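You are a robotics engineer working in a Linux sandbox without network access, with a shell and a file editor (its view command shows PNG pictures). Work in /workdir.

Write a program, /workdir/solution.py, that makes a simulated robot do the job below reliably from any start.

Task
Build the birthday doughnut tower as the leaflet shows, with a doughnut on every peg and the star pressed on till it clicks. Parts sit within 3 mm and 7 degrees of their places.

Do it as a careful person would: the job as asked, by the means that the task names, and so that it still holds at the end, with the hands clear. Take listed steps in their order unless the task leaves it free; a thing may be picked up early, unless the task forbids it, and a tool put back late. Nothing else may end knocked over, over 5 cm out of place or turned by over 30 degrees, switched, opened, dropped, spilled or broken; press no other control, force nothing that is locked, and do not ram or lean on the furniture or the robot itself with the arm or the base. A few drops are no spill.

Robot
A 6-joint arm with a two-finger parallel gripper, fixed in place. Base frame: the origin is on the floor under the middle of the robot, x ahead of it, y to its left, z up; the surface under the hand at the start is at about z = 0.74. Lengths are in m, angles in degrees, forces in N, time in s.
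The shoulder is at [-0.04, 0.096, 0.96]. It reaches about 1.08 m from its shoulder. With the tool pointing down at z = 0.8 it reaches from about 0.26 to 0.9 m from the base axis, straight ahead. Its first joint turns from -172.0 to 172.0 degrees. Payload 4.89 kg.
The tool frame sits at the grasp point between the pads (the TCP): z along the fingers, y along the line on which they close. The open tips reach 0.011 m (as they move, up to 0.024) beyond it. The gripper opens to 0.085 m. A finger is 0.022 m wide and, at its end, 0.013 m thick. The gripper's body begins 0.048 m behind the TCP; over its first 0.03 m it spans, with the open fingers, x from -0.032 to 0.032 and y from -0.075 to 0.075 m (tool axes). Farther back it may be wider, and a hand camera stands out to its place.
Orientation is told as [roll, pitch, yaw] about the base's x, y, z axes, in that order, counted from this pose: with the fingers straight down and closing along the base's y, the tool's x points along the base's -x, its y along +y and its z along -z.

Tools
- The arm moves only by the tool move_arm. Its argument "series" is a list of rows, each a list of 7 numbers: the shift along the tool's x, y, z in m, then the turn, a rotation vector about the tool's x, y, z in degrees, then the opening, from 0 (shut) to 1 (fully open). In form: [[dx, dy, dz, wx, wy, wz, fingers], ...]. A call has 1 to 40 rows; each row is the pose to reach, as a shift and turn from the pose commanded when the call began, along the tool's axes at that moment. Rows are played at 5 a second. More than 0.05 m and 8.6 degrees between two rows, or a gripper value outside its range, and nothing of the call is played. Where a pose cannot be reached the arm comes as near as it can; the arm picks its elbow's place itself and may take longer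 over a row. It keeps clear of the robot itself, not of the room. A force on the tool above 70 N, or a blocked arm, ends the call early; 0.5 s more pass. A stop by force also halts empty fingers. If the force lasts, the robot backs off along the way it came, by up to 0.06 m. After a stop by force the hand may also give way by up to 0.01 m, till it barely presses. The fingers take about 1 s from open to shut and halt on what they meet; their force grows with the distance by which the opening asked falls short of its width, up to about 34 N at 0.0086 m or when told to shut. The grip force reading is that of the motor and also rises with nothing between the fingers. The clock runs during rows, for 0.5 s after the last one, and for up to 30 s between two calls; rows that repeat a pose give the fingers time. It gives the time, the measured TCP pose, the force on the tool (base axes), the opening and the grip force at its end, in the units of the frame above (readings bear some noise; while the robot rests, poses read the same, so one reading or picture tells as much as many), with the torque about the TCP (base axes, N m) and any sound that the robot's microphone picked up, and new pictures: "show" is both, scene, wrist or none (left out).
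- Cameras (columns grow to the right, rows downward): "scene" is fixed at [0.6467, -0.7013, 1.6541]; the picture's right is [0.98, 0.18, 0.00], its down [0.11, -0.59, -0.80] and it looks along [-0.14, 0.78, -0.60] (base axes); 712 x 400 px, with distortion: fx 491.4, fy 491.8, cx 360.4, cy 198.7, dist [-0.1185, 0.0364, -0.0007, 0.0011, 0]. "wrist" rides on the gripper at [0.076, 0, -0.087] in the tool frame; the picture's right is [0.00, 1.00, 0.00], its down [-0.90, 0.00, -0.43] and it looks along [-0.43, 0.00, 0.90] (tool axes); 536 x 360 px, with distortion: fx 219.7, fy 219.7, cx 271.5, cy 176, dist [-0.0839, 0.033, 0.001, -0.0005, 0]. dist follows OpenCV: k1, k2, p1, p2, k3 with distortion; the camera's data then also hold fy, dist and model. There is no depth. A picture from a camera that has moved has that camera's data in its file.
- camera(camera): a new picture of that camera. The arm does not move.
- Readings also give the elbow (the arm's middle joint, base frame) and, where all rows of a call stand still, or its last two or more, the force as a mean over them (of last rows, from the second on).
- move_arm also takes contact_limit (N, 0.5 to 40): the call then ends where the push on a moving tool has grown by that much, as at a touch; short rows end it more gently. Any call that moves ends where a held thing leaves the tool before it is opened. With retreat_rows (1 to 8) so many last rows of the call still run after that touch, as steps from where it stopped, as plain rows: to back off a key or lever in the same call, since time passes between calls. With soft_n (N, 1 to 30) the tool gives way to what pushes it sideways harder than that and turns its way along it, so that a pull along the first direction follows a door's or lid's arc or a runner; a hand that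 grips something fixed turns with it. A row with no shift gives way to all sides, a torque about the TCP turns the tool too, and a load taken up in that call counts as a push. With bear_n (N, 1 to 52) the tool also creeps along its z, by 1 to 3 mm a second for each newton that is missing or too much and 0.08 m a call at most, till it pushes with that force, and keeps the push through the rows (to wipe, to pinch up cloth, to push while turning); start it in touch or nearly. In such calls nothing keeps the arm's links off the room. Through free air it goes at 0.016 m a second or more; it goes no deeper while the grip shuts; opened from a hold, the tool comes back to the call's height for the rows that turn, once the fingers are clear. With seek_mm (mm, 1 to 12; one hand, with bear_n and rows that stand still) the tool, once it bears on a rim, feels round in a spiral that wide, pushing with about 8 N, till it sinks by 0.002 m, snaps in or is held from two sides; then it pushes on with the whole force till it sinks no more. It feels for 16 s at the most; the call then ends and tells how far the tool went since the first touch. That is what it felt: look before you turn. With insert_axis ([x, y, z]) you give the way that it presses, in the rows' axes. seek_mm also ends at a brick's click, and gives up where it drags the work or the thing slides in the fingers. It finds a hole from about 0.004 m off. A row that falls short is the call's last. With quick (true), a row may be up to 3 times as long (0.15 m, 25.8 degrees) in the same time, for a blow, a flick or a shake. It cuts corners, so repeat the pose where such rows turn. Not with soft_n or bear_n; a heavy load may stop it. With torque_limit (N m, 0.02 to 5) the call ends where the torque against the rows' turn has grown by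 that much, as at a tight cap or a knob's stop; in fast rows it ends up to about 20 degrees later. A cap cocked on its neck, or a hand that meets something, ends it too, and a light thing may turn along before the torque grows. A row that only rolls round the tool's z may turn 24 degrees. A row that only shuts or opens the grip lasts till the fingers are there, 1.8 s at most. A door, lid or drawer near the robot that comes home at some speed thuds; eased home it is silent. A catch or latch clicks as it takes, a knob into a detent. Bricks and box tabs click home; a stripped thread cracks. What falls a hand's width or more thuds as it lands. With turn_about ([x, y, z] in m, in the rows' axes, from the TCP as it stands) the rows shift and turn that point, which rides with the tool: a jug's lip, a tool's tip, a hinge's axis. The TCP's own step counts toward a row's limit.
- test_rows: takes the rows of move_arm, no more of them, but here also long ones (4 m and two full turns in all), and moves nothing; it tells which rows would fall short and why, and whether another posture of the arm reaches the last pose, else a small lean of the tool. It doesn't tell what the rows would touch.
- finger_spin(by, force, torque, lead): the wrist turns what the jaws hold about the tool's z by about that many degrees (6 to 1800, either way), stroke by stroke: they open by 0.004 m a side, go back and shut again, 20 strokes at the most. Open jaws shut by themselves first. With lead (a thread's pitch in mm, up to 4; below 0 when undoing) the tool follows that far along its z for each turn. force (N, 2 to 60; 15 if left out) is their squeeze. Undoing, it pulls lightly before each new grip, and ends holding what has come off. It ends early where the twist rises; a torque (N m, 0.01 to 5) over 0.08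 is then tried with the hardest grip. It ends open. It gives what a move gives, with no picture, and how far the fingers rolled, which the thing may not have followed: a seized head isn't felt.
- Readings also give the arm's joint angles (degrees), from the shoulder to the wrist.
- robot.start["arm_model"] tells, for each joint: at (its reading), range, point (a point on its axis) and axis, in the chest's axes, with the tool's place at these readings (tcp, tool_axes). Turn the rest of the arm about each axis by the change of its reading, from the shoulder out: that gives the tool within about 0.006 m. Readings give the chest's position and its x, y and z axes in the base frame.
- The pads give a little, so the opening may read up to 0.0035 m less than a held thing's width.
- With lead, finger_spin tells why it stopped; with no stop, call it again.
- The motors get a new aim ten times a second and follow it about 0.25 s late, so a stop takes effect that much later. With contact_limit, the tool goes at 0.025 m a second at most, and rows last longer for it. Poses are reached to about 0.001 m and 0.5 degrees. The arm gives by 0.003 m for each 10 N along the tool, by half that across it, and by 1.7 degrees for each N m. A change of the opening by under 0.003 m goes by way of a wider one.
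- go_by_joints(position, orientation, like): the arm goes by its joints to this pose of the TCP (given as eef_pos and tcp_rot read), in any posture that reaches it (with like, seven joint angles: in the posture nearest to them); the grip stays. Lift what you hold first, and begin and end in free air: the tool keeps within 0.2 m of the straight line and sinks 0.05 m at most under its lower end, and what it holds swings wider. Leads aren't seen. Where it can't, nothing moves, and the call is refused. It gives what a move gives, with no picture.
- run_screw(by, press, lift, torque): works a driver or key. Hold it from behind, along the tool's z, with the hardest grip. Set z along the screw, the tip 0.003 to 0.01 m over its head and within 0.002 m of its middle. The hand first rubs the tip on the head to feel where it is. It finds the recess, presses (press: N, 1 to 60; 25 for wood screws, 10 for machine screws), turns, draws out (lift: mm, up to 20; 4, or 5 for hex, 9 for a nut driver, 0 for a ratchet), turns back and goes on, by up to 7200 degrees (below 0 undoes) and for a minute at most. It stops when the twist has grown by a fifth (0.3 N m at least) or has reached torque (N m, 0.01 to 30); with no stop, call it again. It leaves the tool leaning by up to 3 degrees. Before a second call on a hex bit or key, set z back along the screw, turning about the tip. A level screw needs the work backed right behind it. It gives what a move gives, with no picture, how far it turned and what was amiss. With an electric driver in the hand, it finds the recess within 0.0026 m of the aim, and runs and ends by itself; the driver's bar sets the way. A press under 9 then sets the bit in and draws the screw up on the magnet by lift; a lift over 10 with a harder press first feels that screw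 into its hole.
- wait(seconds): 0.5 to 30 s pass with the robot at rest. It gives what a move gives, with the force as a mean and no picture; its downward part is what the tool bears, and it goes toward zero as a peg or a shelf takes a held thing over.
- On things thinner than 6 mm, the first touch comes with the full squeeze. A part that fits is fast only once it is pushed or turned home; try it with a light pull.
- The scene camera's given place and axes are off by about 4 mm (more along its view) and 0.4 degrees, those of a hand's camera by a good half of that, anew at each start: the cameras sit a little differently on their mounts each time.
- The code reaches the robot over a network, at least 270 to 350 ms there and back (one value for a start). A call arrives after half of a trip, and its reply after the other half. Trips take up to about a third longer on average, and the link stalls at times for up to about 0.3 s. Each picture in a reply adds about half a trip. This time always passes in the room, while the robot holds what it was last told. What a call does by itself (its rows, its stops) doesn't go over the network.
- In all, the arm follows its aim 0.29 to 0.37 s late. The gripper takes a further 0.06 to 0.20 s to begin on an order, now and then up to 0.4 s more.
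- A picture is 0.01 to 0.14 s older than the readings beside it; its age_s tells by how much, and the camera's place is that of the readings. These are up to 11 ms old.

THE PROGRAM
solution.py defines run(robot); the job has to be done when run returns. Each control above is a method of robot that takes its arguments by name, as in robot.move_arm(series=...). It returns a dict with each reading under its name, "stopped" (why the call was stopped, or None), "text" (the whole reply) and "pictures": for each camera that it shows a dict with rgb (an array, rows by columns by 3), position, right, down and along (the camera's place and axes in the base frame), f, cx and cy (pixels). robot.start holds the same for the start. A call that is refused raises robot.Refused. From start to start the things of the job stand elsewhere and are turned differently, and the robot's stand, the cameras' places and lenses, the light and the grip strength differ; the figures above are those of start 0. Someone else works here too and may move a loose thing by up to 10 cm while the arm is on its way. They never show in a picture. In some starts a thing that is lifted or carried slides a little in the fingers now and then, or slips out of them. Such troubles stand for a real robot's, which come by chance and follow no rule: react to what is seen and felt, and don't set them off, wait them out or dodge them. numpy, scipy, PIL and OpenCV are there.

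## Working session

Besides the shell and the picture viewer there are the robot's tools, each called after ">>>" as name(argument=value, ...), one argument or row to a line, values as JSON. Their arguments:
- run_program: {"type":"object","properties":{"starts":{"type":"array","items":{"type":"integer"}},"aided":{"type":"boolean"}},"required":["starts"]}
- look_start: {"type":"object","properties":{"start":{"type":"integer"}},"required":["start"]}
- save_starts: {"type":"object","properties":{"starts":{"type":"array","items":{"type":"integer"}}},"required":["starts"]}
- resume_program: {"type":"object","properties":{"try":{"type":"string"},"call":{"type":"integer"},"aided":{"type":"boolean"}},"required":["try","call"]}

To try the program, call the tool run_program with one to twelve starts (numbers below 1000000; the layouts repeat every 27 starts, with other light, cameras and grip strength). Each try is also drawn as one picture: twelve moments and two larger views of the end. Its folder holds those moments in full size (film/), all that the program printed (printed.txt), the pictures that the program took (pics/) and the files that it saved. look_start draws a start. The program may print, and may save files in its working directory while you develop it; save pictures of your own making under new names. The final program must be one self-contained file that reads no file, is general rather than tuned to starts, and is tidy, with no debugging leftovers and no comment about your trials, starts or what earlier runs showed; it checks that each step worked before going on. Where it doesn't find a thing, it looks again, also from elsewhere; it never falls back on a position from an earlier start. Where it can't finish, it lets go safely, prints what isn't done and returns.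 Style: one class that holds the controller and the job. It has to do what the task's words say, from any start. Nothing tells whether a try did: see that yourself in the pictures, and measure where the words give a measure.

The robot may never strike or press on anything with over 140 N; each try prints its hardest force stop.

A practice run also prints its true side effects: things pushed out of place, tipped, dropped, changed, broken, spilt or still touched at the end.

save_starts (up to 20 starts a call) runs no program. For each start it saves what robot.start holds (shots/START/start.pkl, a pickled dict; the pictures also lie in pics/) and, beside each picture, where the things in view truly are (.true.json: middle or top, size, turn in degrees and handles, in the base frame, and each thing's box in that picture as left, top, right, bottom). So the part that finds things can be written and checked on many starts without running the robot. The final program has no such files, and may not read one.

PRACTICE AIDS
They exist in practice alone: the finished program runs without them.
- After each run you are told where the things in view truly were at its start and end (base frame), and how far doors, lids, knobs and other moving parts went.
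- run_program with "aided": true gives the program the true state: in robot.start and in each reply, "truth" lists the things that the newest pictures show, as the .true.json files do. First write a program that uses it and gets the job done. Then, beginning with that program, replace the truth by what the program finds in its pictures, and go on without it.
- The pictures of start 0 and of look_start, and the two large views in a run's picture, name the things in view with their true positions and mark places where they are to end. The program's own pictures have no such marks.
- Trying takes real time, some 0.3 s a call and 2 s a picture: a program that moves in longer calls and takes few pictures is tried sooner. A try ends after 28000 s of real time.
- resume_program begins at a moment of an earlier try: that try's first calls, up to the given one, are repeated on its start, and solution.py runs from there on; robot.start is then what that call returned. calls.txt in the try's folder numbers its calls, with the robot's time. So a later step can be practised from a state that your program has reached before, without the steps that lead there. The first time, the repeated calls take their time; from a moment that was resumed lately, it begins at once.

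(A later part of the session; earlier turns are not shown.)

```bash
cd /workdir; cat > geo.py <<'E'
import numpy as np, cv2, pickle, json
def K(c): return np.array([[c['f'],0,c['cx']],[0,c.get('fy',c['f']),c['cy']],[0,0,1.]])
def Rm(c):
    R=np.array([c['right'],c['down'],c['along']],float)
    u,_,v=np.linalg.svd(R); return u@v
def rays(c,px):
    px=np.asarray(px,float).reshape(-1,1,2)
    n=cv2.undistortPointsIter(px,K(c),np.array(c['dist'],float),None,None,(3,30,1e-9)).reshape(-1,2)
    d=np.c_[n,np.ones(len(n))]@Rm(c)
    return d/np.linalg.norm(d,axis=1,keepdims=True)
def onz(c,px,z):
    d=rays(c,px); p=np.array(c['position'])
    return p+d*((z-p[2])/d[:,2])[:,None]
def proj(c,P):
    P=np.asarray(P,float).reshape(-1,3)
    q=(P-np.array(c['position']))@Rm(c).T
    x,y=q[:,0]/q[:,2],q[:,1]/q[:,2]
    k1,k2,p1,p2,k3=c['dist']; r=x*x+y*y; g=1+k1*r+k2*r*r+k3*r**3
    return np.c_[c['f']*(x*g+2*p1*x*y+p2*(r+2*x*x))+c['cx'],c.get('fy',c['f'])*(y*g+p1*(r+2*y*y)+2*p2*x*y)+c['cy']]
def tri(obs):
    A=np.zeros((3,3));b=np.zeros(3)
    for c,px in obs:
        d=rays(c,px)[0];M=np.eye(3)-np.outer(d,d);A+=M;b+=M@np.array(c['position'])
    return np.linalg.solve(A,b)
def start(i): return pickle.load(open(f'/workdir/shots/{i}/start.pkl','rb'))
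def truth(i):
    T={}
    for c in ['scene','wrist']:
        for t in json.load(open(f'/workdir/shots/{i}/pics/000_{c}.true.json'))['things']:
            T[(t['name'],tuple(t['centre']))]=t
    return list(T.values())
E
python3 -c "
from geo import *
s=start(0)['pictures'];sc=s['scene'];w=s['wrist']
a=tri([(sc,np.array([928,385])/2.5),(w,np.array([955,373])/2.5)]);b=tri([(sc,np.array([1143,533])/2.5),(w,np.array([612,655])/2.5)])
print(a,b)
print(onz(sc,np.array([[928,385],[1143,533],[1248,480]])/2.5,.74))
# top corners: perpendicular to bottom edge
e=(b-a)/np.linalg.norm(b-a)
for p,px in((a,[1016,182]),(b,[1262,302])):
    d=rays(sc,np.array(px)/2.5)[0];o=sc['position'];t=((p-o)@e)/(d@e);print(o+t*d)
print('table',onz(sc,np.array([[535,348],[912,225],[1100,1000],[1780,760]])/2.5,.74))
print('star',tri([(sc,np.array([915,700])/2.5),(w,np.array([238,475])/2.5)]),tri([(sc,np.array([918,668])/2.5),(w,np.array([203,498])/2.5)]))
for i in range(27):
    s=start(i)['pictures'];print(i,s['scene']['position'],s['scene']['f'],s['wrist']['f'],s['wrist']['cx'],s['wrist']['cy'],s['wrist']['position']-start(i)['eef_pos'],s['wrist']['along'],s['wrist']['dist'][:2])
"
```

```text
[0.42510466 0.73185713 0.74738792] [0.72589611 0.44269062 0.75399112]
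[[0.42654815 0.74943342 0.74      ]
 [0.73115365 0.46754929 0.74      ]
 [0.86120343 0.59894385 0.74      ]]
[0.52633502 0.84316676 1.01056175]
[0.83002315 0.55689524 1.01199204]
table [[-0.16642432  0.75258416  0.74      ]
 [ 0.31521609  1.26766433  0.74      ]
 [ 0.71243532 -0.15049967  0.74      ]
 [ 1.38219459  0.20978283  0.74      ]]
star [0.50922309 0.13131827 0.76224722] [0.50933656 0.13412643 0.80323277]
0 [ 0.6467 -0.7013  1.6541] 491.4 219.7 271.5 176.0 [-0.0762  0.0003  0.0872] [ 0.4304  0.0019 -0.9027] [-0.0839  0.033 ]
1 [ 0.5862 -0.3401  1.5177] 449.5 219.7 271.5 176.0 [-0.0757  0.0007  0.0872] [ 4.299e-01 -5.000e-04 -9.029e-01] [-0.0839  0.033 ]
2 [ 0.6786 -0.6514  1.7216] 491.4 219.7 271.5 176.0 [-0.0768 -0.0004  0.0873] [ 4.299e-01  7.000e-04 -9.028e-01] [-0.0839  0.033 ]
3 [ 0.5994 -0.35    1.6157] 373.4 219.7 271.5 176.0 [-0.0752  0.0003  0.0873] [ 4.293e-01  6.000e-04 -9.032e-01] [-0.0839  0.033 ]
4 [ 0.6509 -0.9811  1.9718] 491.4 219.7 271.5 176.0 [-0.0754 -0.0005  0.0873] [ 4.298e-01 -7.000e-04 -9.029e-01] [-0.0839  0.033 ]
5 [ 0.5529 -0.1849  1.7468] 352.2 219.7 271.5 176.0 [-0.0751  0.0003  0.0871] [ 4.288e-01 -8.000e-04 -9.034e-01] [-0.0839  0.033 ]
6 [ 0.6154 -0.3258  1.4964] 355.1 219.7 271.5 176.0 [-0.0763 -0.0007  0.0872] [ 4.296e-01 -2.000e-04 -9.031e-01] [-0.0839  0.033 ]
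7 [ 0.8176 -0.35    1.534 ] 392.4 219.7 271.5 176.0 [-0.0752 -0.0002  0.0872] [ 0.4306 -0.0012 -0.9026] [-0.0839  0.033 ]
8 [ 0.8201 -0.44    1.4334] 424.4 219.7 271.5 176.0 [-0.0749  0.      0.0871] [ 0.431  -0.     -0.9023] [-0.0839  0.033 ]
9 [ 0.6786 -0.1468  1.7806] 290.6 219.7 271.5 176.0 [-0.0762 -0.0005  0.0869] [ 4.298e-01  4.000e-04 -9.029e-01] [-0.0839  0.033 ]
10 [ 0.7212 -0.7009  1.5837] 491.4 219.7 271.5 176.0 [-0.076  -0.0005  0.087 ] [ 0.4302  0.0018 -0.9027] [-0.0839  0.033 ]
11 [ 0.5061 -0.2551  1.619 ] 423.4 219.7 271.5 176.0 [-0.0755 -0.0009  0.087 ] [ 4.315e-01  4.000e-04 -9.021e-01] [-0.0839  0.033 ]
12 [ 0.8005 -0.341   1.5735] 376.7 219.7 271.5 176.0 [-0.0754  0.0005  0.0869] [ 4.286e-01  6.000e-04 -9.035e-01] [-0.0839  0.033 ]
13 [ 3.3370e-01 -1.6000e-03  2.2322e+00] 435.8 219.7 271.5 176.0 [-0.0748 -0.0002  0.0871] [ 0.4317  0.002  -0.902 ] [-0.0839  0.033 ]
14 [ 0.8061 -0.5956  2.2964] 491.4 219.7 271.5 176.0 [-0.0762  0.0004  0.0872] [ 0.4303 -0.0012 -0.9027] [-0.0839  0.033 ]
15 [ 0.5628 -0.5194  1.9146] 453.5 219.7 271.5 176.0 [-0.0761  0.0008  0.0873] [ 4.301e-01 -6.000e-04 -9.028e-01] [-0.0839  0.033 ]
16 [ 0.6863 -0.7515  1.7645] 491.4 219.7 271.5 176.0 [-7.68e-02 -1.00e-04  8.71e-02] [ 4.307e-01  4.000e-04 -9.025e-01] [-0.0839  0.033 ]
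17 [ 0.4851 -0.2032  1.7259] 372.9 219.7 271.5 176.0 [-0.0764  0.0004  0.0872] [ 4.306e-01  8.000e-04 -9.025e-01] [-0.0839  0.033 ]
18 [-0.3405  0.4712  1.7386] 393.7 219.7 271.5 176.0 [-0.0761  0.0009  0.0869] [ 0.4309  0.0015 -0.9024] [-0.0839  0.033 ]
19 [ 0.6221 -0.4289  1.4329] 430.2 219.7 271.5 176.0 [-0.0753 -0.0008  0.0872] [ 4.301e-01  5.000e-04 -9.028e-01] [-0.0839  0.033 ]
20 [ 0.8209 -0.555   1.6791] 491.4 219.7 271.5 176.0 [-0.0765  0.      0.0868] [ 4.305e-01  7.000e-04 -9.026e-01] [-0.0839  0.033 ]
21 [ 0.576  -0.0579  1.7605] 334.7 219.7 271.5 176.0 [-0.0756 -0.0007  0.0873] [ 4.301e-01  5.000e-04 -9.027e-01] [-0.0839  0.033 ]
22 [ 0.5907 -0.1938  1.7005] 390.0 219.7 271.5 176.0 [-0.0749 -0.0003  0.0872] [ 4.310e-01 -2.000e-04 -9.023e-01] [-0.0839  0.033 ]
23 [ 0.6845 -0.2742  1.5286] 409.1 219.7 271.5 176.0 [-0.0752  0.0007  0.0874] [ 4.294e-01  8.000e-04 -9.031e-01] [-0.0839  0.033 ]
24 [ 0.4438 -0.2654  1.4399] 458.2 219.7 271.5 176.0 [-0.0762 -0.0005  0.0869] [ 4.303e-01  2.000e-04 -9.027e-01] [-0.0839  0.033 ]
25 [0.0171 0.2857 1.8675] 424.4 219.7 271.5 176.0 [-0.0764 -0.0004  0.0871] [ 4.320e-01 -3.000e-04 -9.019e-01] [-0.0839  0.033 ]
26 [ 0.4762 -0.1324  1.7119] 329.2 219.7 271.5 176.0 [-0.0755 -0.0006  0.0872] [ 0.4302  0.0013 -0.9028] [-0.0839  0.033 ]
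```

```bash
cd /workdir; cat > solution.py <<'E'
import numpy as np, pickle
from scipy.spatial.transform import Rotation as Rot
D=np.diag([-1.,1,-1])
def ori(yaw,tilt=0,roll=0):
    return Rot.from_euler('z',yaw,degrees=True).as_matrix()@Rot.from_euler('y',-tilt,degrees=True).as_matrix()@Rot.from_euler('x',roll,degrees=True).as_matrix()@D
class C:
    def __init__(s,robot):
        s.r=robot; s.last=robot.start; s.p=np.array(robot.start['eef_pos']); s.R=Rot.from_euler('xyz',robot.start['tcp_rot'],degrees=True).as_matrix()@D; s.g=1.; s.log=[]
    def go(s,p,R,g=None,show=None,**k):
        g=s.g if g is None else g
        d=s.R.T@(np.array(p)-s.p); w=Rot.from_matrix(s.R.T@R).as_rotvec(degrees=True)
        n=int(max(1,np.ceil(np.linalg.norm(d)/.045),np.ceil(np.linalg.norm(w)/8)))
        rows=[list(map(float,[*(d*i/n),*(w*i/n),g])) for i in range(1,n+1)]
        rows.append(rows[-1])
        if show:k['show']=show
        o=s.r.move_arm(series=rows,**k); s.p=np.array(p,float); s.R=R; s.g=g; s.last=o
        print(np.round(p,4),o['text'].replace('\n',' | '))
        if show: s.log.append(o)
        return o
    def view(s,tgt,yaw,tilt,dist,off=0):
        R=ori(yaw,tilt); a=np.radians(25.5-off)
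        ax=R@np.array([-np.sin(a),0,np.cos(a)])
        p=np.array(tgt)-ax*dist-R@np.array([.076,0,-.087])
        return s.go(p,R,show='wrist')
def run(robot):
    c=C(robot)
    a=np.array([.425,.732,.745]);b=np.array([.726,.443,.745]);up=np.array([.102,.112,.265])
    c.go([.40,.50,1.05],ori(46,35))
    for v in (.72,.45,.22):
        for u in (.125,.375,.625,.875):
            c.view(a+(b-a)*u+up*v,46,35,.165,8)
        c.go(c.p+[-.02,-.02,.03],c.R)
    c.go([.45,.42,1.0],ori(46))
    for t,z in (([.402,.399,.76],.22),([.402,.399,.76],.16),([.545,.5,.79],.17),([.667,.309,.76],.17),([.656,.058,.79],.17),([.509,.133,.79],.17),([.2,.65,.76],.2)):
        c.go([*c.p[:2],.95],ori(46))
        c.go([t[0],t[1],.95],ori(46))
        c.view(t,46,0,z,15)
        c.view(t,46,25,z+.01,8)
    c.go([*c.p[:2],1.0],ori(46))
    pickle.dump(c.log,open('log.pkl','wb'))
E
```

```text
(no output)
```

>>> run_program(
  starts=[0],
)

```text
start 0: the program ran to its end; ended at 99 s after 46 calls; force stops 0; side effects: none; picture: runs/003_start0/film.png
truly, at the start (base frame, m): round tower base middle [0.402, 0.399, 0.758], turned 50.0 degrees; long pillar middle [0.563, 0.484, 0.783], turned -82.0 degrees; middle plate middle [0.667, 0.309, 0.762], turned -145.0 degrees; short pillar middle [0.524, 0.519, 0.761], turned 168.0 degrees; top plate middle [0.656, 0.058, 0.779], turned -118.0 degrees; chocolate doughnut middle [-0.013, 0.821, 0.751], turned 104.0 degrees; chocolate doughnut middle [0.194, 0.602, 0.755], turned 93.0 degrees; chocolate doughnut middle [0.356, 0.893, 0.751], turned 59.0 degrees; chocolate doughnut middle [0.351, 0.654, 0.755], turned -150.0 degrees; chocolate doughnut middle [0.32, 0.808, 0.751], turned -118.0 degrees; chocolate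 doughnut middle [0.258, 0.934, 0.751], turned -56.0 degrees; chocolate doughnut middle [0.09, 0.706, 0.755], turned -13.0 degrees; chocolate doughnut middle [0.247, 0.654, 0.755], turned -55.0 degrees; pink doughnut middle [0.037, 0.654, 0.755], turned 135.0 degrees; pink doughnut middle [0.247, 0.549, 0.755], turned 146.0 degrees; pink doughnut middle [0.194, 0.706, 0.755], turned -108.0 degrees
truly, at the end (base frame, m): round tower base middle [0.402, 0.399, 0.758], turned 50.0 degrees; long pillar middle [0.563, 0.484, 0.783], turned -82.0 degrees; middle plate middle [0.667, 0.309, 0.762], turned -145.0 degrees; short pillar middle [0.524, 0.519, 0.761], turned 168.0 degrees; top plate middle [0.656, 0.058, 0.779], turned -118.0 degrees; chocolate doughnut middle [-0.013, 0.821, 0.751], turned 104.0 degrees; chocolate doughnut middle [0.194, 0.602, 0.755], turned 93.0 degrees; chocolate doughnut middle [0.356, 0.893, 0.751], turned 59.0 degrees; chocolate doughnut middle [0.351, 0.654, 0.755], turned -150.0 degrees; chocolate doughnut middle [0.32, 0.808, 0.751], turned -118.0 degrees; chocolate doughnut middle [0.258, 0.934, 0.751], turned -56.0 degrees; chocolate doughnut middle [0.09, 0.706, 0.755], turned -13.0 degrees; chocolate doughnut middle [0.247, 0.654, 0.755], turned -55.0 degrees; pink doughnut middle [0.037, 0.654, 0.755], turned 135.0 degrees; pink doughnut middle [0.247, 0.549, 0.755], turned 146.0 degrees; pink doughnut middle [0.194, 0.706, 0.755], turned -108.0 degrees
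.9, 1.3, 0.0, 141.5, 155.8, 68.5, -57.5] | elbow: [0.0694, 0.004, 1.3841] | joints allow a turn about the tool's z of: [230.0, -110.0] | chest position: [0.0, -0.0, 0.96] | chest axes: [[1.0, 0.0, 0.0], [0.0, 1.0, 0.0], [0.0, 0.0, 1.0]]
[0.4979 0.1215 0.95  ] t: 88.8 | eef_pos: [0.4977, 0.1215, 0.9499] | tcp_rot: [-0.1, 0.1, 45.9] | wrist_force: [-0.7, -0.2, -0.4] | ft_torque: [0.02, 0.01, 0.0] | width: 0.0852 | grip_force: 0.2 | joint angles: [-1.6, -1.0, 0.0, 120.4, 119.5, 90.1, -47.5] | elbow: [0.0518, 0.0067, 1.3844] | joints allow a turn about the tool's z of: [220.0, -120.0] | chest position: [0.0, -0.0, 0.96] | chest axes: [[1.0, 0.0, 0.0], [0.0, 1.0, 0.0], [0.0, 0.0, 1.0]]
[0.2  0.65 0.95] t: 92.8 | eef_pos: [0.1997, 0.6479, 0.9501] | tcp_rot: [-0.1, 0.1, 45.9] | wrist_force: [0.8, 0.4, 0.2] | ft_torque: [0.03, -0.03, -0.01] | width: 0.0852 | grip_force: 0.0 | joint angles: [66.2, 26.1, 0.0, 86.3, 112.3, 90.1, 20.3] | elbow: [0.1299, 0.173, 1.3401] | joints allow a turn about the tool's z of: [150.0, -190.0] | chest position: [0.0, -0.0, 0.96] | chest axes: [[1.0, 0.0001, 0.0], [-0.0001, 1.0, 0.0], [0.0, 0.0, 1.0]]
[0.2275 0.6785 0.8697] t: 94.3 | eef_pos: [0.2267, 0.6781, 0.8685] | tcp_rot: [-0.1, 0.1, 45.9] | wrist_force: [-0.4, -0.3, 0.4] | ft_torque: [0.02, -0.03, -0.03] | width: 0.0852 | grip_force: 0.1 | joint angles: [65.1, 35.4, 0.0, 84.6, 119.9, 90.0, 19.2] | elbow: [0.1568, 0.2264, 1.3075] | joints allow a turn about the tool's z of: [150.0, -190.0] | chest position: [0.0, -0.0, 0.96] | chest axes: [[1.0, 0.0, 0.0], [0.0, 1.0, 0.0], [0.0, 0.0, 1.0]]
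[0.1748 0.6239 0.8681] t: 96.5 | eef_pos: [0.1741, 0.6227, 0.8674] | tcp_rot: [-0.1, -25.1, 46.0] | wrist_force: [0.3, -0.2, 0.7] | ft_torque: [-0.01, 0.02, 0.0] | width: 0.0852 | grip_force: 0.1 | joint angles: [71.5, 25.7, 0.0, 113.2, 161.7, 100.6, 23.4] | elbow: [0.1115, 0.1766, 1.3417] | joints allow a turn about the tool's z of: [150.0, -190.0] | chest position: [0.0, -0.0, 0.96] | chest axes: [[1.0, 0.0, 0.0], [0.0, 1.0, 0.0], [0.0, 0.0, 1.0]]
[0.1748 0.6239 1.    ] t: 98.6 | eef_pos: [0.1744, 0.6238, 1.0] | tcp_rot: [-0.2, -0.1, 46.1] | wrist_force: [-0.8, 0.0, -0.1] | ft_torque: [-0.03, -0.03, -0.02] | width: 0.0852 | grip_force: 0.1 | joint angles: [67.5, 20.1, 0.0, 87.3, 107.5, 90.2, 21.4] | elbow: [0.1073, 0.1363, 1.3587] | joints allow a turn about the tool's z of: [150.0, -190.0] | chest position: [0.0, -0.0, 0.96] | chest axes: [[1.0, 0.0, 0.0], [0.0, 1.0, 0.0], [0.0, 0.0, 1.0]]
```

```bash
cd /workdir; ls runs/003_start0 runs/003_start0/pics | head -80; cut -c1-100 runs/003_start0/printed.txt | head -50; head -5 runs/003_start0/calls.txt; python3 -c "
import pickle,cv2,numpy as np
L=pickle.load(open('runs/003_start0/log.pkl','rb')) if __import__('os').path.exists('runs/003_start0/log.pkl') else None
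print(L[0].keys())
ims=[cv2.cvtColor(o['pictures']['wrist']['rgb'],cv2.COLOR_RGB2BGR) for o in L]
for r in range(3):
    t=[cv2.resize(cv2.rotate(i[0:290,90:450],cv2.ROTATE_180),None,fx=2.4,fy=2.4,interpolation=cv2.INTER_CUBIC) for i in ims[r*4:r*4+4]]
    cv2.imwrite(f'v/leaf{r}.png',np.vstack([np.hstack(t[:2]),np.hstack(t[2:])]))
"
```

```text
runs/003_start0:
calls.txt
film
film.png
log.pkl
pics
printed.txt
solution.py

runs/003_start0/pics:
000_scene.json
000_scene.png
000_wrist.json
000_wrist.png
002_wrist.json
002_wrist.png
004_wrist.json
004_wrist.png
005_wrist.json
005_wrist.png
006_wrist.json
006_wrist.png
009_wrist.json
009_wrist.png
011_wrist.json
011_wrist.png
012_wrist.json
012_wrist.png
013_wrist.json
013_wrist.png
016_wrist.json
016_wrist.png
017_wrist.json
017_wrist.png
019_wrist.json
019_wrist.png
020_wrist.json
020_wrist.png
027_wrist.json
027_wrist.png
028_wrist.json
028_wrist.png
032_wrist.json
032_wrist.png
033_wrist.json
033_wrist.png
037_wrist.json
037_wrist.png
039_wrist.json
039_wrist.png
043_wrist.json
043_wrist.png
044_wrist.json
044_wrist.png
048_wrist.json
048_wrist.png
049_wrist.json
049_wrist.png
053_wrist.json
053_wrist.png
055_wrist.json
055_wrist.png
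059_wrist.json
059_wrist.png
060_wrist.json
060_wrist.png
[0.4  0.5  1.05] t: 2.7 | eef_pos: [0.3994, 0.4997, 1.0508] | tcp_rot: [-0.1, -35.0, 45.9] | wrist_f
[0.523  0.763  1.0086] t: 5.3 | eef_pos: [0.525, 0.7621, 1.0092] | tcp_rot: [-0.1, -34.9, 45.9] | wr
[0.5983 0.6908 1.0086] t: 7.2 | eef_pos: [0.5987, 0.6905, 1.0097] | tcp_rot: [0.0, -35.0, 45.9] | wr
[0.6735 0.6185 1.0086] t: 10.1 | eef_pos: [0.6736, 0.6183, 1.0083] | tcp_rot: [0.0, -35.0, 45.9] | w
[0.7488 0.5463 1.0086] t: 12.2 | eef_pos: [0.7492, 0.5458, 1.0084] | tcp_rot: [0.0, -35.1, 45.9] | w
[0.7288 0.5263 1.0386] t: 13.9 | eef_pos: [0.7288, 0.5258, 1.0377] | tcp_rot: [0.0, -35.0, 45.9] | w
[0.4955 0.7328 0.937 ] t: 17.5 | eef_pos: [0.4954, 0.732, 0.9377] | tcp_rot: [0.0, -35.0, 45.9] | wr
[0.5708 0.6605 0.937 ] t: 19.6 | eef_pos: [0.5711, 0.6599, 0.9361] | tcp_rot: [0.1, -35.1, 45.9] | w
[0.646  0.5883 0.937 ] t: 22.5 | eef_pos: [0.6472, 0.5871, 0.9363] | tcp_rot: [0.0, -35.0, 45.9] | w
[0.7213 0.516  0.937 ] t: 24.4 | eef_pos: [0.7217, 0.5144, 0.9373] | tcp_rot: [0.1, -35.0, 45.9] | w
[0.7013 0.496  0.967 ] t: 26.0 | eef_pos: [0.7014, 0.4955, 0.9695] | tcp_rot: [0.0, -35.1, 45.9] | w
[0.472  0.707  0.8761] t: 29.6 | eef_pos: [0.4724, 0.706, 0.8762] | tcp_rot: [0.0, -35.0, 45.9] | wr
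[0.5473 0.6348 0.8761] t: 31.6 | eef_pos: [0.5488, 0.6344, 0.8767] | tcp_rot: [0.1, -35.0, 45.9] | w
[0.6225 0.5625 0.8761] t: 33.5 | eef_pos: [0.6226, 0.5632, 0.8757] | tcp_rot: [0.1, -35.0, 45.9] | w
[0.6978 0.4903 0.8761] t: 35.5 | eef_pos: [0.6966, 0.4906, 0.8741] | tcp_rot: [0.1, -35.0, 45.9] | w
[0.6778 0.4703 0.9061] t: 37.0 | eef_pos: [0.6771, 0.4708, 0.9041] | tcp_rot: [0.0, -35.1, 45.9] | w
[0.45 0.42 1.  ] t: 39.4 | eef_pos: [0.45, 0.4188, 0.9987] | tcp_rot: [-0.2, -0.4, 45.8] | wrist_for
[0.45 0.42 0.95] t: 40.9 | eef_pos: [0.4499, 0.4201, 0.9498] | tcp_rot: [-0.1, -0.1, 45.8] | wrist_f
[0.402 0.399 0.95 ] t: 42.5 | eef_pos: [0.4023, 0.398, 0.9507] | tcp_rot: [-0.1, -0.1, 45.9] | wrist
[0.4269 0.4248 0.8893] t: 44.1 | eef_pos: [0.4266, 0.4224, 0.8891] | tcp_rot: [-0.1, 0.0, 45.8] | wr
[0.3674 0.3632 0.8828] t: 46.2 | eef_pos: [0.3684, 0.3634, 0.8823] | tcp_rot: [0.3, -25.1, 45.8] | w
[0.3674 0.3632 0.95  ] t: 48.3 | eef_pos: [0.3674, 0.3628, 0.9497] | tcp_rot: [0.0, 0.2, 45.9] | wri
[0.402 0.399 0.95 ] t: 49.9 | eef_pos: [0.4036, 0.399, 0.9499] | tcp_rot: [0.0, 0.2, 45.9] | wrist_f
[0.4345 0.4327 0.8303] t: 51.7 | eef_pos: [0.4342, 0.4307, 0.8297] | tcp_rot: [0.0, 0.2, 45.9] | wri
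[0.3956 0.3924 0.8386] t: 53.8 | eef_pos: [0.3949, 0.3911, 0.8375] | tcp_rot: [-0.1, -25.0, 45.9] | 
[0.3956 0.3924 0.95  ] t: 55.9 | eef_pos: [0.3969, 0.3905, 0.9504] | tcp_rot: [0.1, -0.2, 45.8] | wr
[0.545 0.5   0.95 ] t: 58.1 | eef_pos: [0.5448, 0.499, 0.949] | tcp_rot: [0.1, -0.1, 45.8] | wrist_f
[0.5763 0.5324 0.8702] t: 59.9 | eef_pos: [0.5767, 0.5327, 0.8692] | tcp_rot: [0.1, -0.2, 45.8] | wr
[0.5339 0.4885 0.876 ] t: 62.0 | eef_pos: [0.5345, 0.4891, 0.8756] | tcp_rot: [-0.1, -25.1, 45.8] | 
[0.5339 0.4885 0.95  ] t: 64.2 | eef_pos: [0.5333, 0.4887, 0.9499] | tcp_rot: [0.1, -0.2, 46.1] | wr
[0.667 0.309 0.95 ] t: 66.3 | eef_pos: [0.6631, 0.3081, 0.9516] | tcp_rot: [0.0, 0.0, 46.1] | wrist_
[0.6983 0.3414 0.8402] t: 68.1 | eef_pos: [0.6961, 0.3419, 0.8404] | tcp_rot: [-0.1, 0.0, 46.1] | wr
[0.6559 0.2975 0.846 ] t: 70.2 | eef_pos: [0.6551, 0.2977, 0.8459] | tcp_rot: [0.2, -24.9, 46.1] | w
[0.6559 0.2975 0.95  ] t: 72.4 | eef_pos: [0.656, 0.2969, 0.9503] | tcp_rot: [-0.1, -0.1, 46.2] | wr
[0.656 0.058 0.95 ] t: 74.8 | eef_pos: [0.6557, 0.0574, 0.9509] | tcp_rot: [0.0, -0.2, 46.1] | wrist
[0.6873 0.0904 0.8702] t: 76.5 | eef_pos: [0.6862, 0.0896, 0.8698] | tcp_rot: [0.0, -0.1, 46.1] | wr
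[0.6449 0.0465 0.876 ] t: 78.7 | eef_pos: [0.6453, 0.046, 0.8765] | tcp_rot: [0.1, -24.9, 46.1] | wr
[0.6449 0.0465 0.95  ] t: 80.8 | eef_pos: [0.6446, 0.0461, 0.9491] | tcp_rot: [-0.2, 0.1, 46.0] | wr
[0.509 0.133 0.95 ] t: 82.8 | eef_pos: [0.5083, 0.1328, 0.9472] | tcp_rot: [-0.3, 0.0, 46.0] | wrist
[0.5403 0.1654 0.8702] t: 84.5 | eef_pos: [0.5389, 0.1666, 0.8696] | tcp_rot: [-0.2, 0.1, 46.0] | wr
[0.4979 0.1215 0.876 ] t: 86.7 | eef_pos: [0.4967, 0.121, 0.8757] | tcp_rot: [0.1, -24.9, 46.0] | wr
[0.4979 0.1215 0.95  ] t: 88.8 | eef_pos: [0.4977, 0.1215, 0.9499] | tcp_rot: [-0.1, 0.1, 45.9] | wr
[0.2  0.65 0.95] t: 92.8 | eef_pos: [0.1997, 0.6479, 0.9501] | tcp_rot: [-0.1, 0.1, 45.9] | wrist_fo
[0.2275 0.6785 0.8697] t: 94.3 | eef_pos: [0.2267, 0.6781, 0.8685] | tcp_rot: [-0.1, 0.1, 45.9] | wr
[0.1748 0.6239 0.8681] t: 96.5 | eef_pos: [0.1741, 0.6227, 0.8674] | tcp_rot: [-0.1, -25.1, 46.0] | 
[0.1748 0.6239 1.    ] t: 98.6 | eef_pos: [0.1744, 0.6238, 1.0] | tcp_rot: [-0.2, -0.1, 46.1] | wris
1 2.7 s move_arm
2 5.3 s move_arm
3 7.2 s move_arm
4 10.1 s move_arm
5 12.2 s move_arm
dict_keys(['stopped', 'text', 't', 'eef_pos', 'tcp_rot', 'wrist_force', 'ft_torque', 'width', 'grip_force', 'joint angles', 'elbow', "joints allow a turn about the tool's z of", 'chest position', 'chest axes', 'pictures'])
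```

View /workdir/v/leaf0.png

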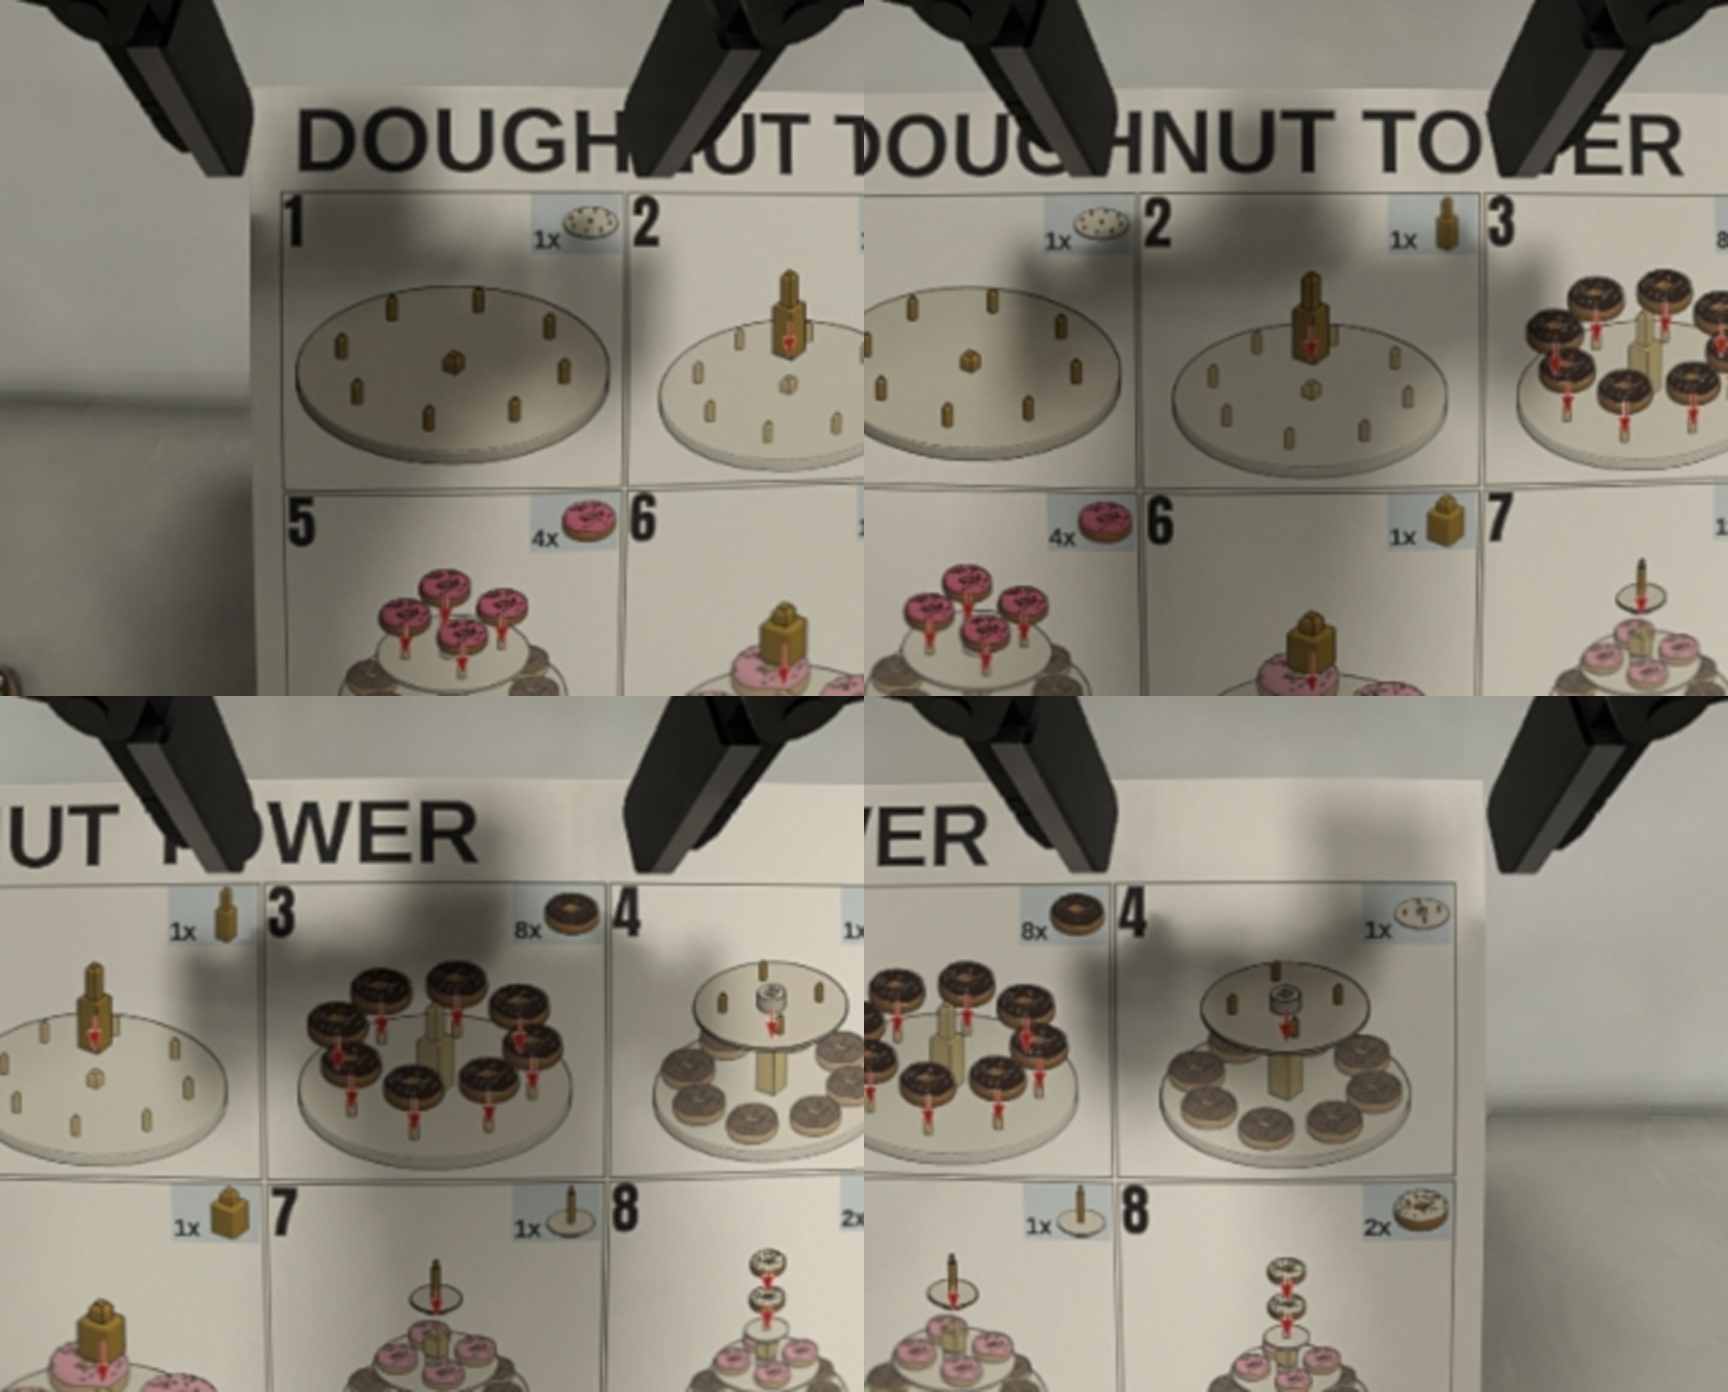

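View /workdir/v/leaf1.png

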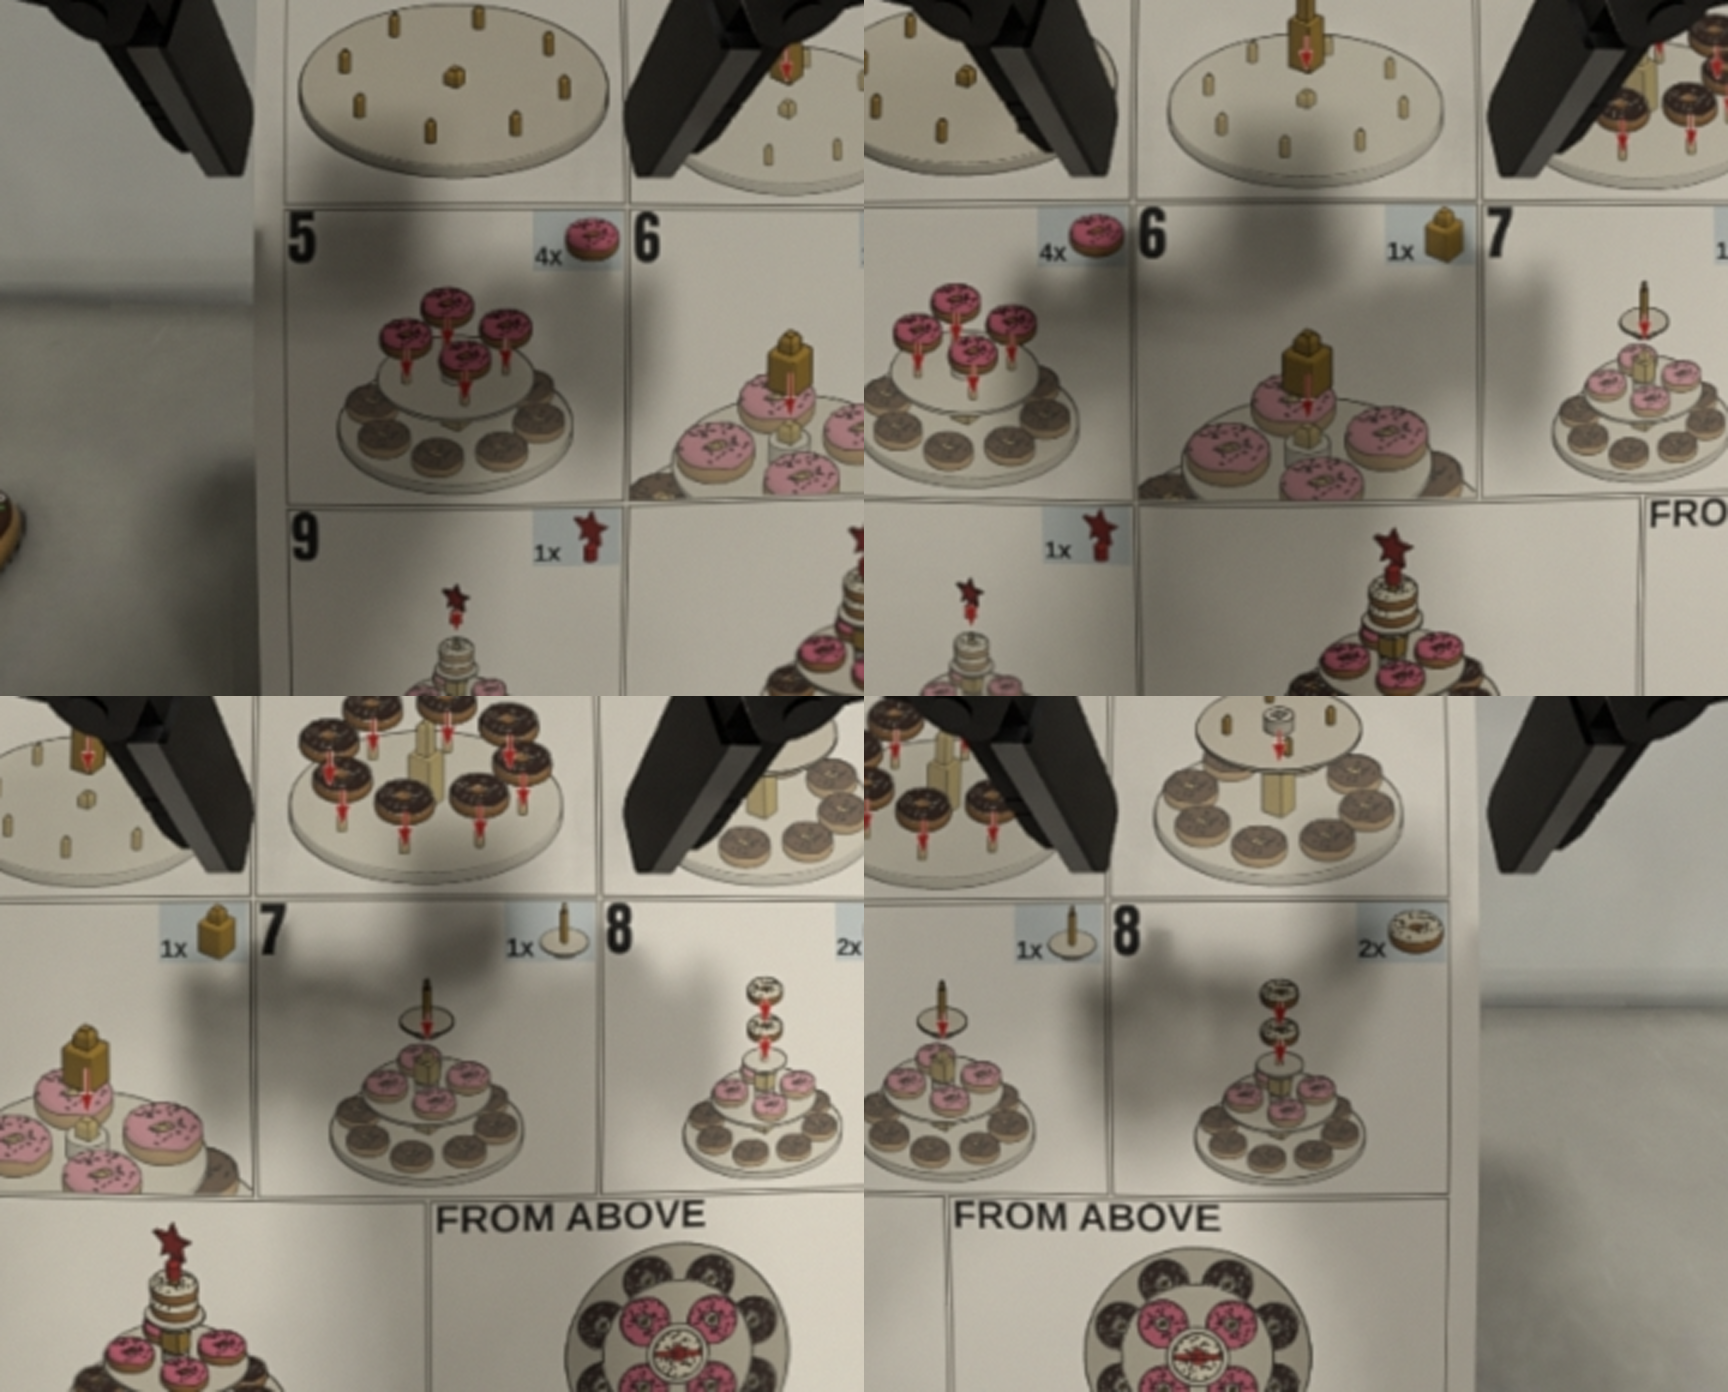

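View /workdir/v/leaf2.png

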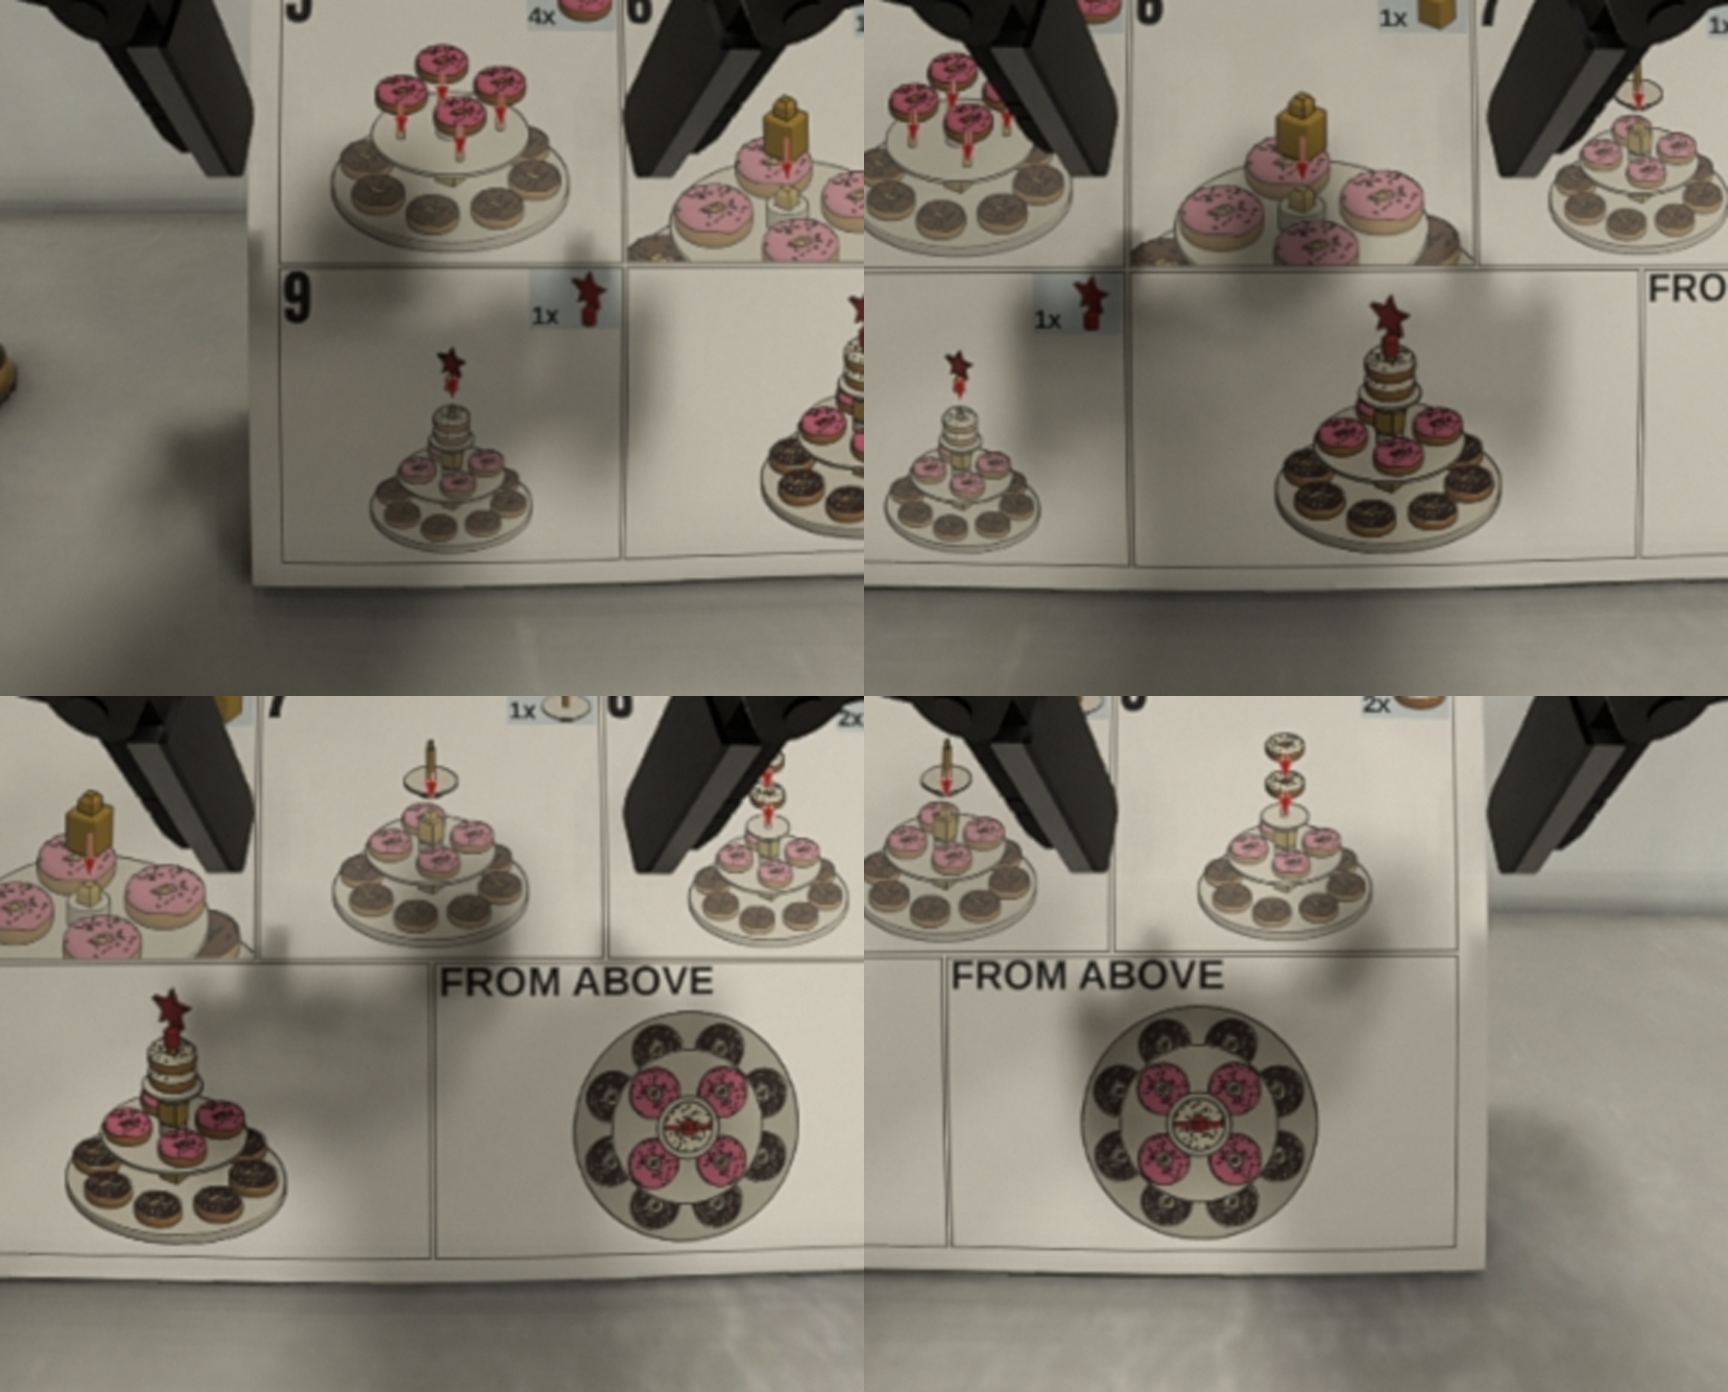

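```bash
cd /workdir; python3 -c "
import pickle,cv2,numpy as np
L=pickle.load(open('runs/003_start0/log.pkl','rb'))
ims=[cv2.cvtColor(o['pictures']['wrist']['rgb'],cv2.COLOR_RGB2BGR) for o in L][12:]
t=[cv2.resize(i[0:260,120:420],None,fx=2,fy=2,interpolation=cv2.INTER_CUBIC) for i in ims]
cv2.imwrite('v/a.png',np.vstack([np.hstack(t[2:5]),np.hstack(t[5:8])]))
cv2.imwrite('v/b.png',np.vstack([np.hstack(t[8:11]),np.hstack(t[11:14])]))
"
```

```text
(no output)
```

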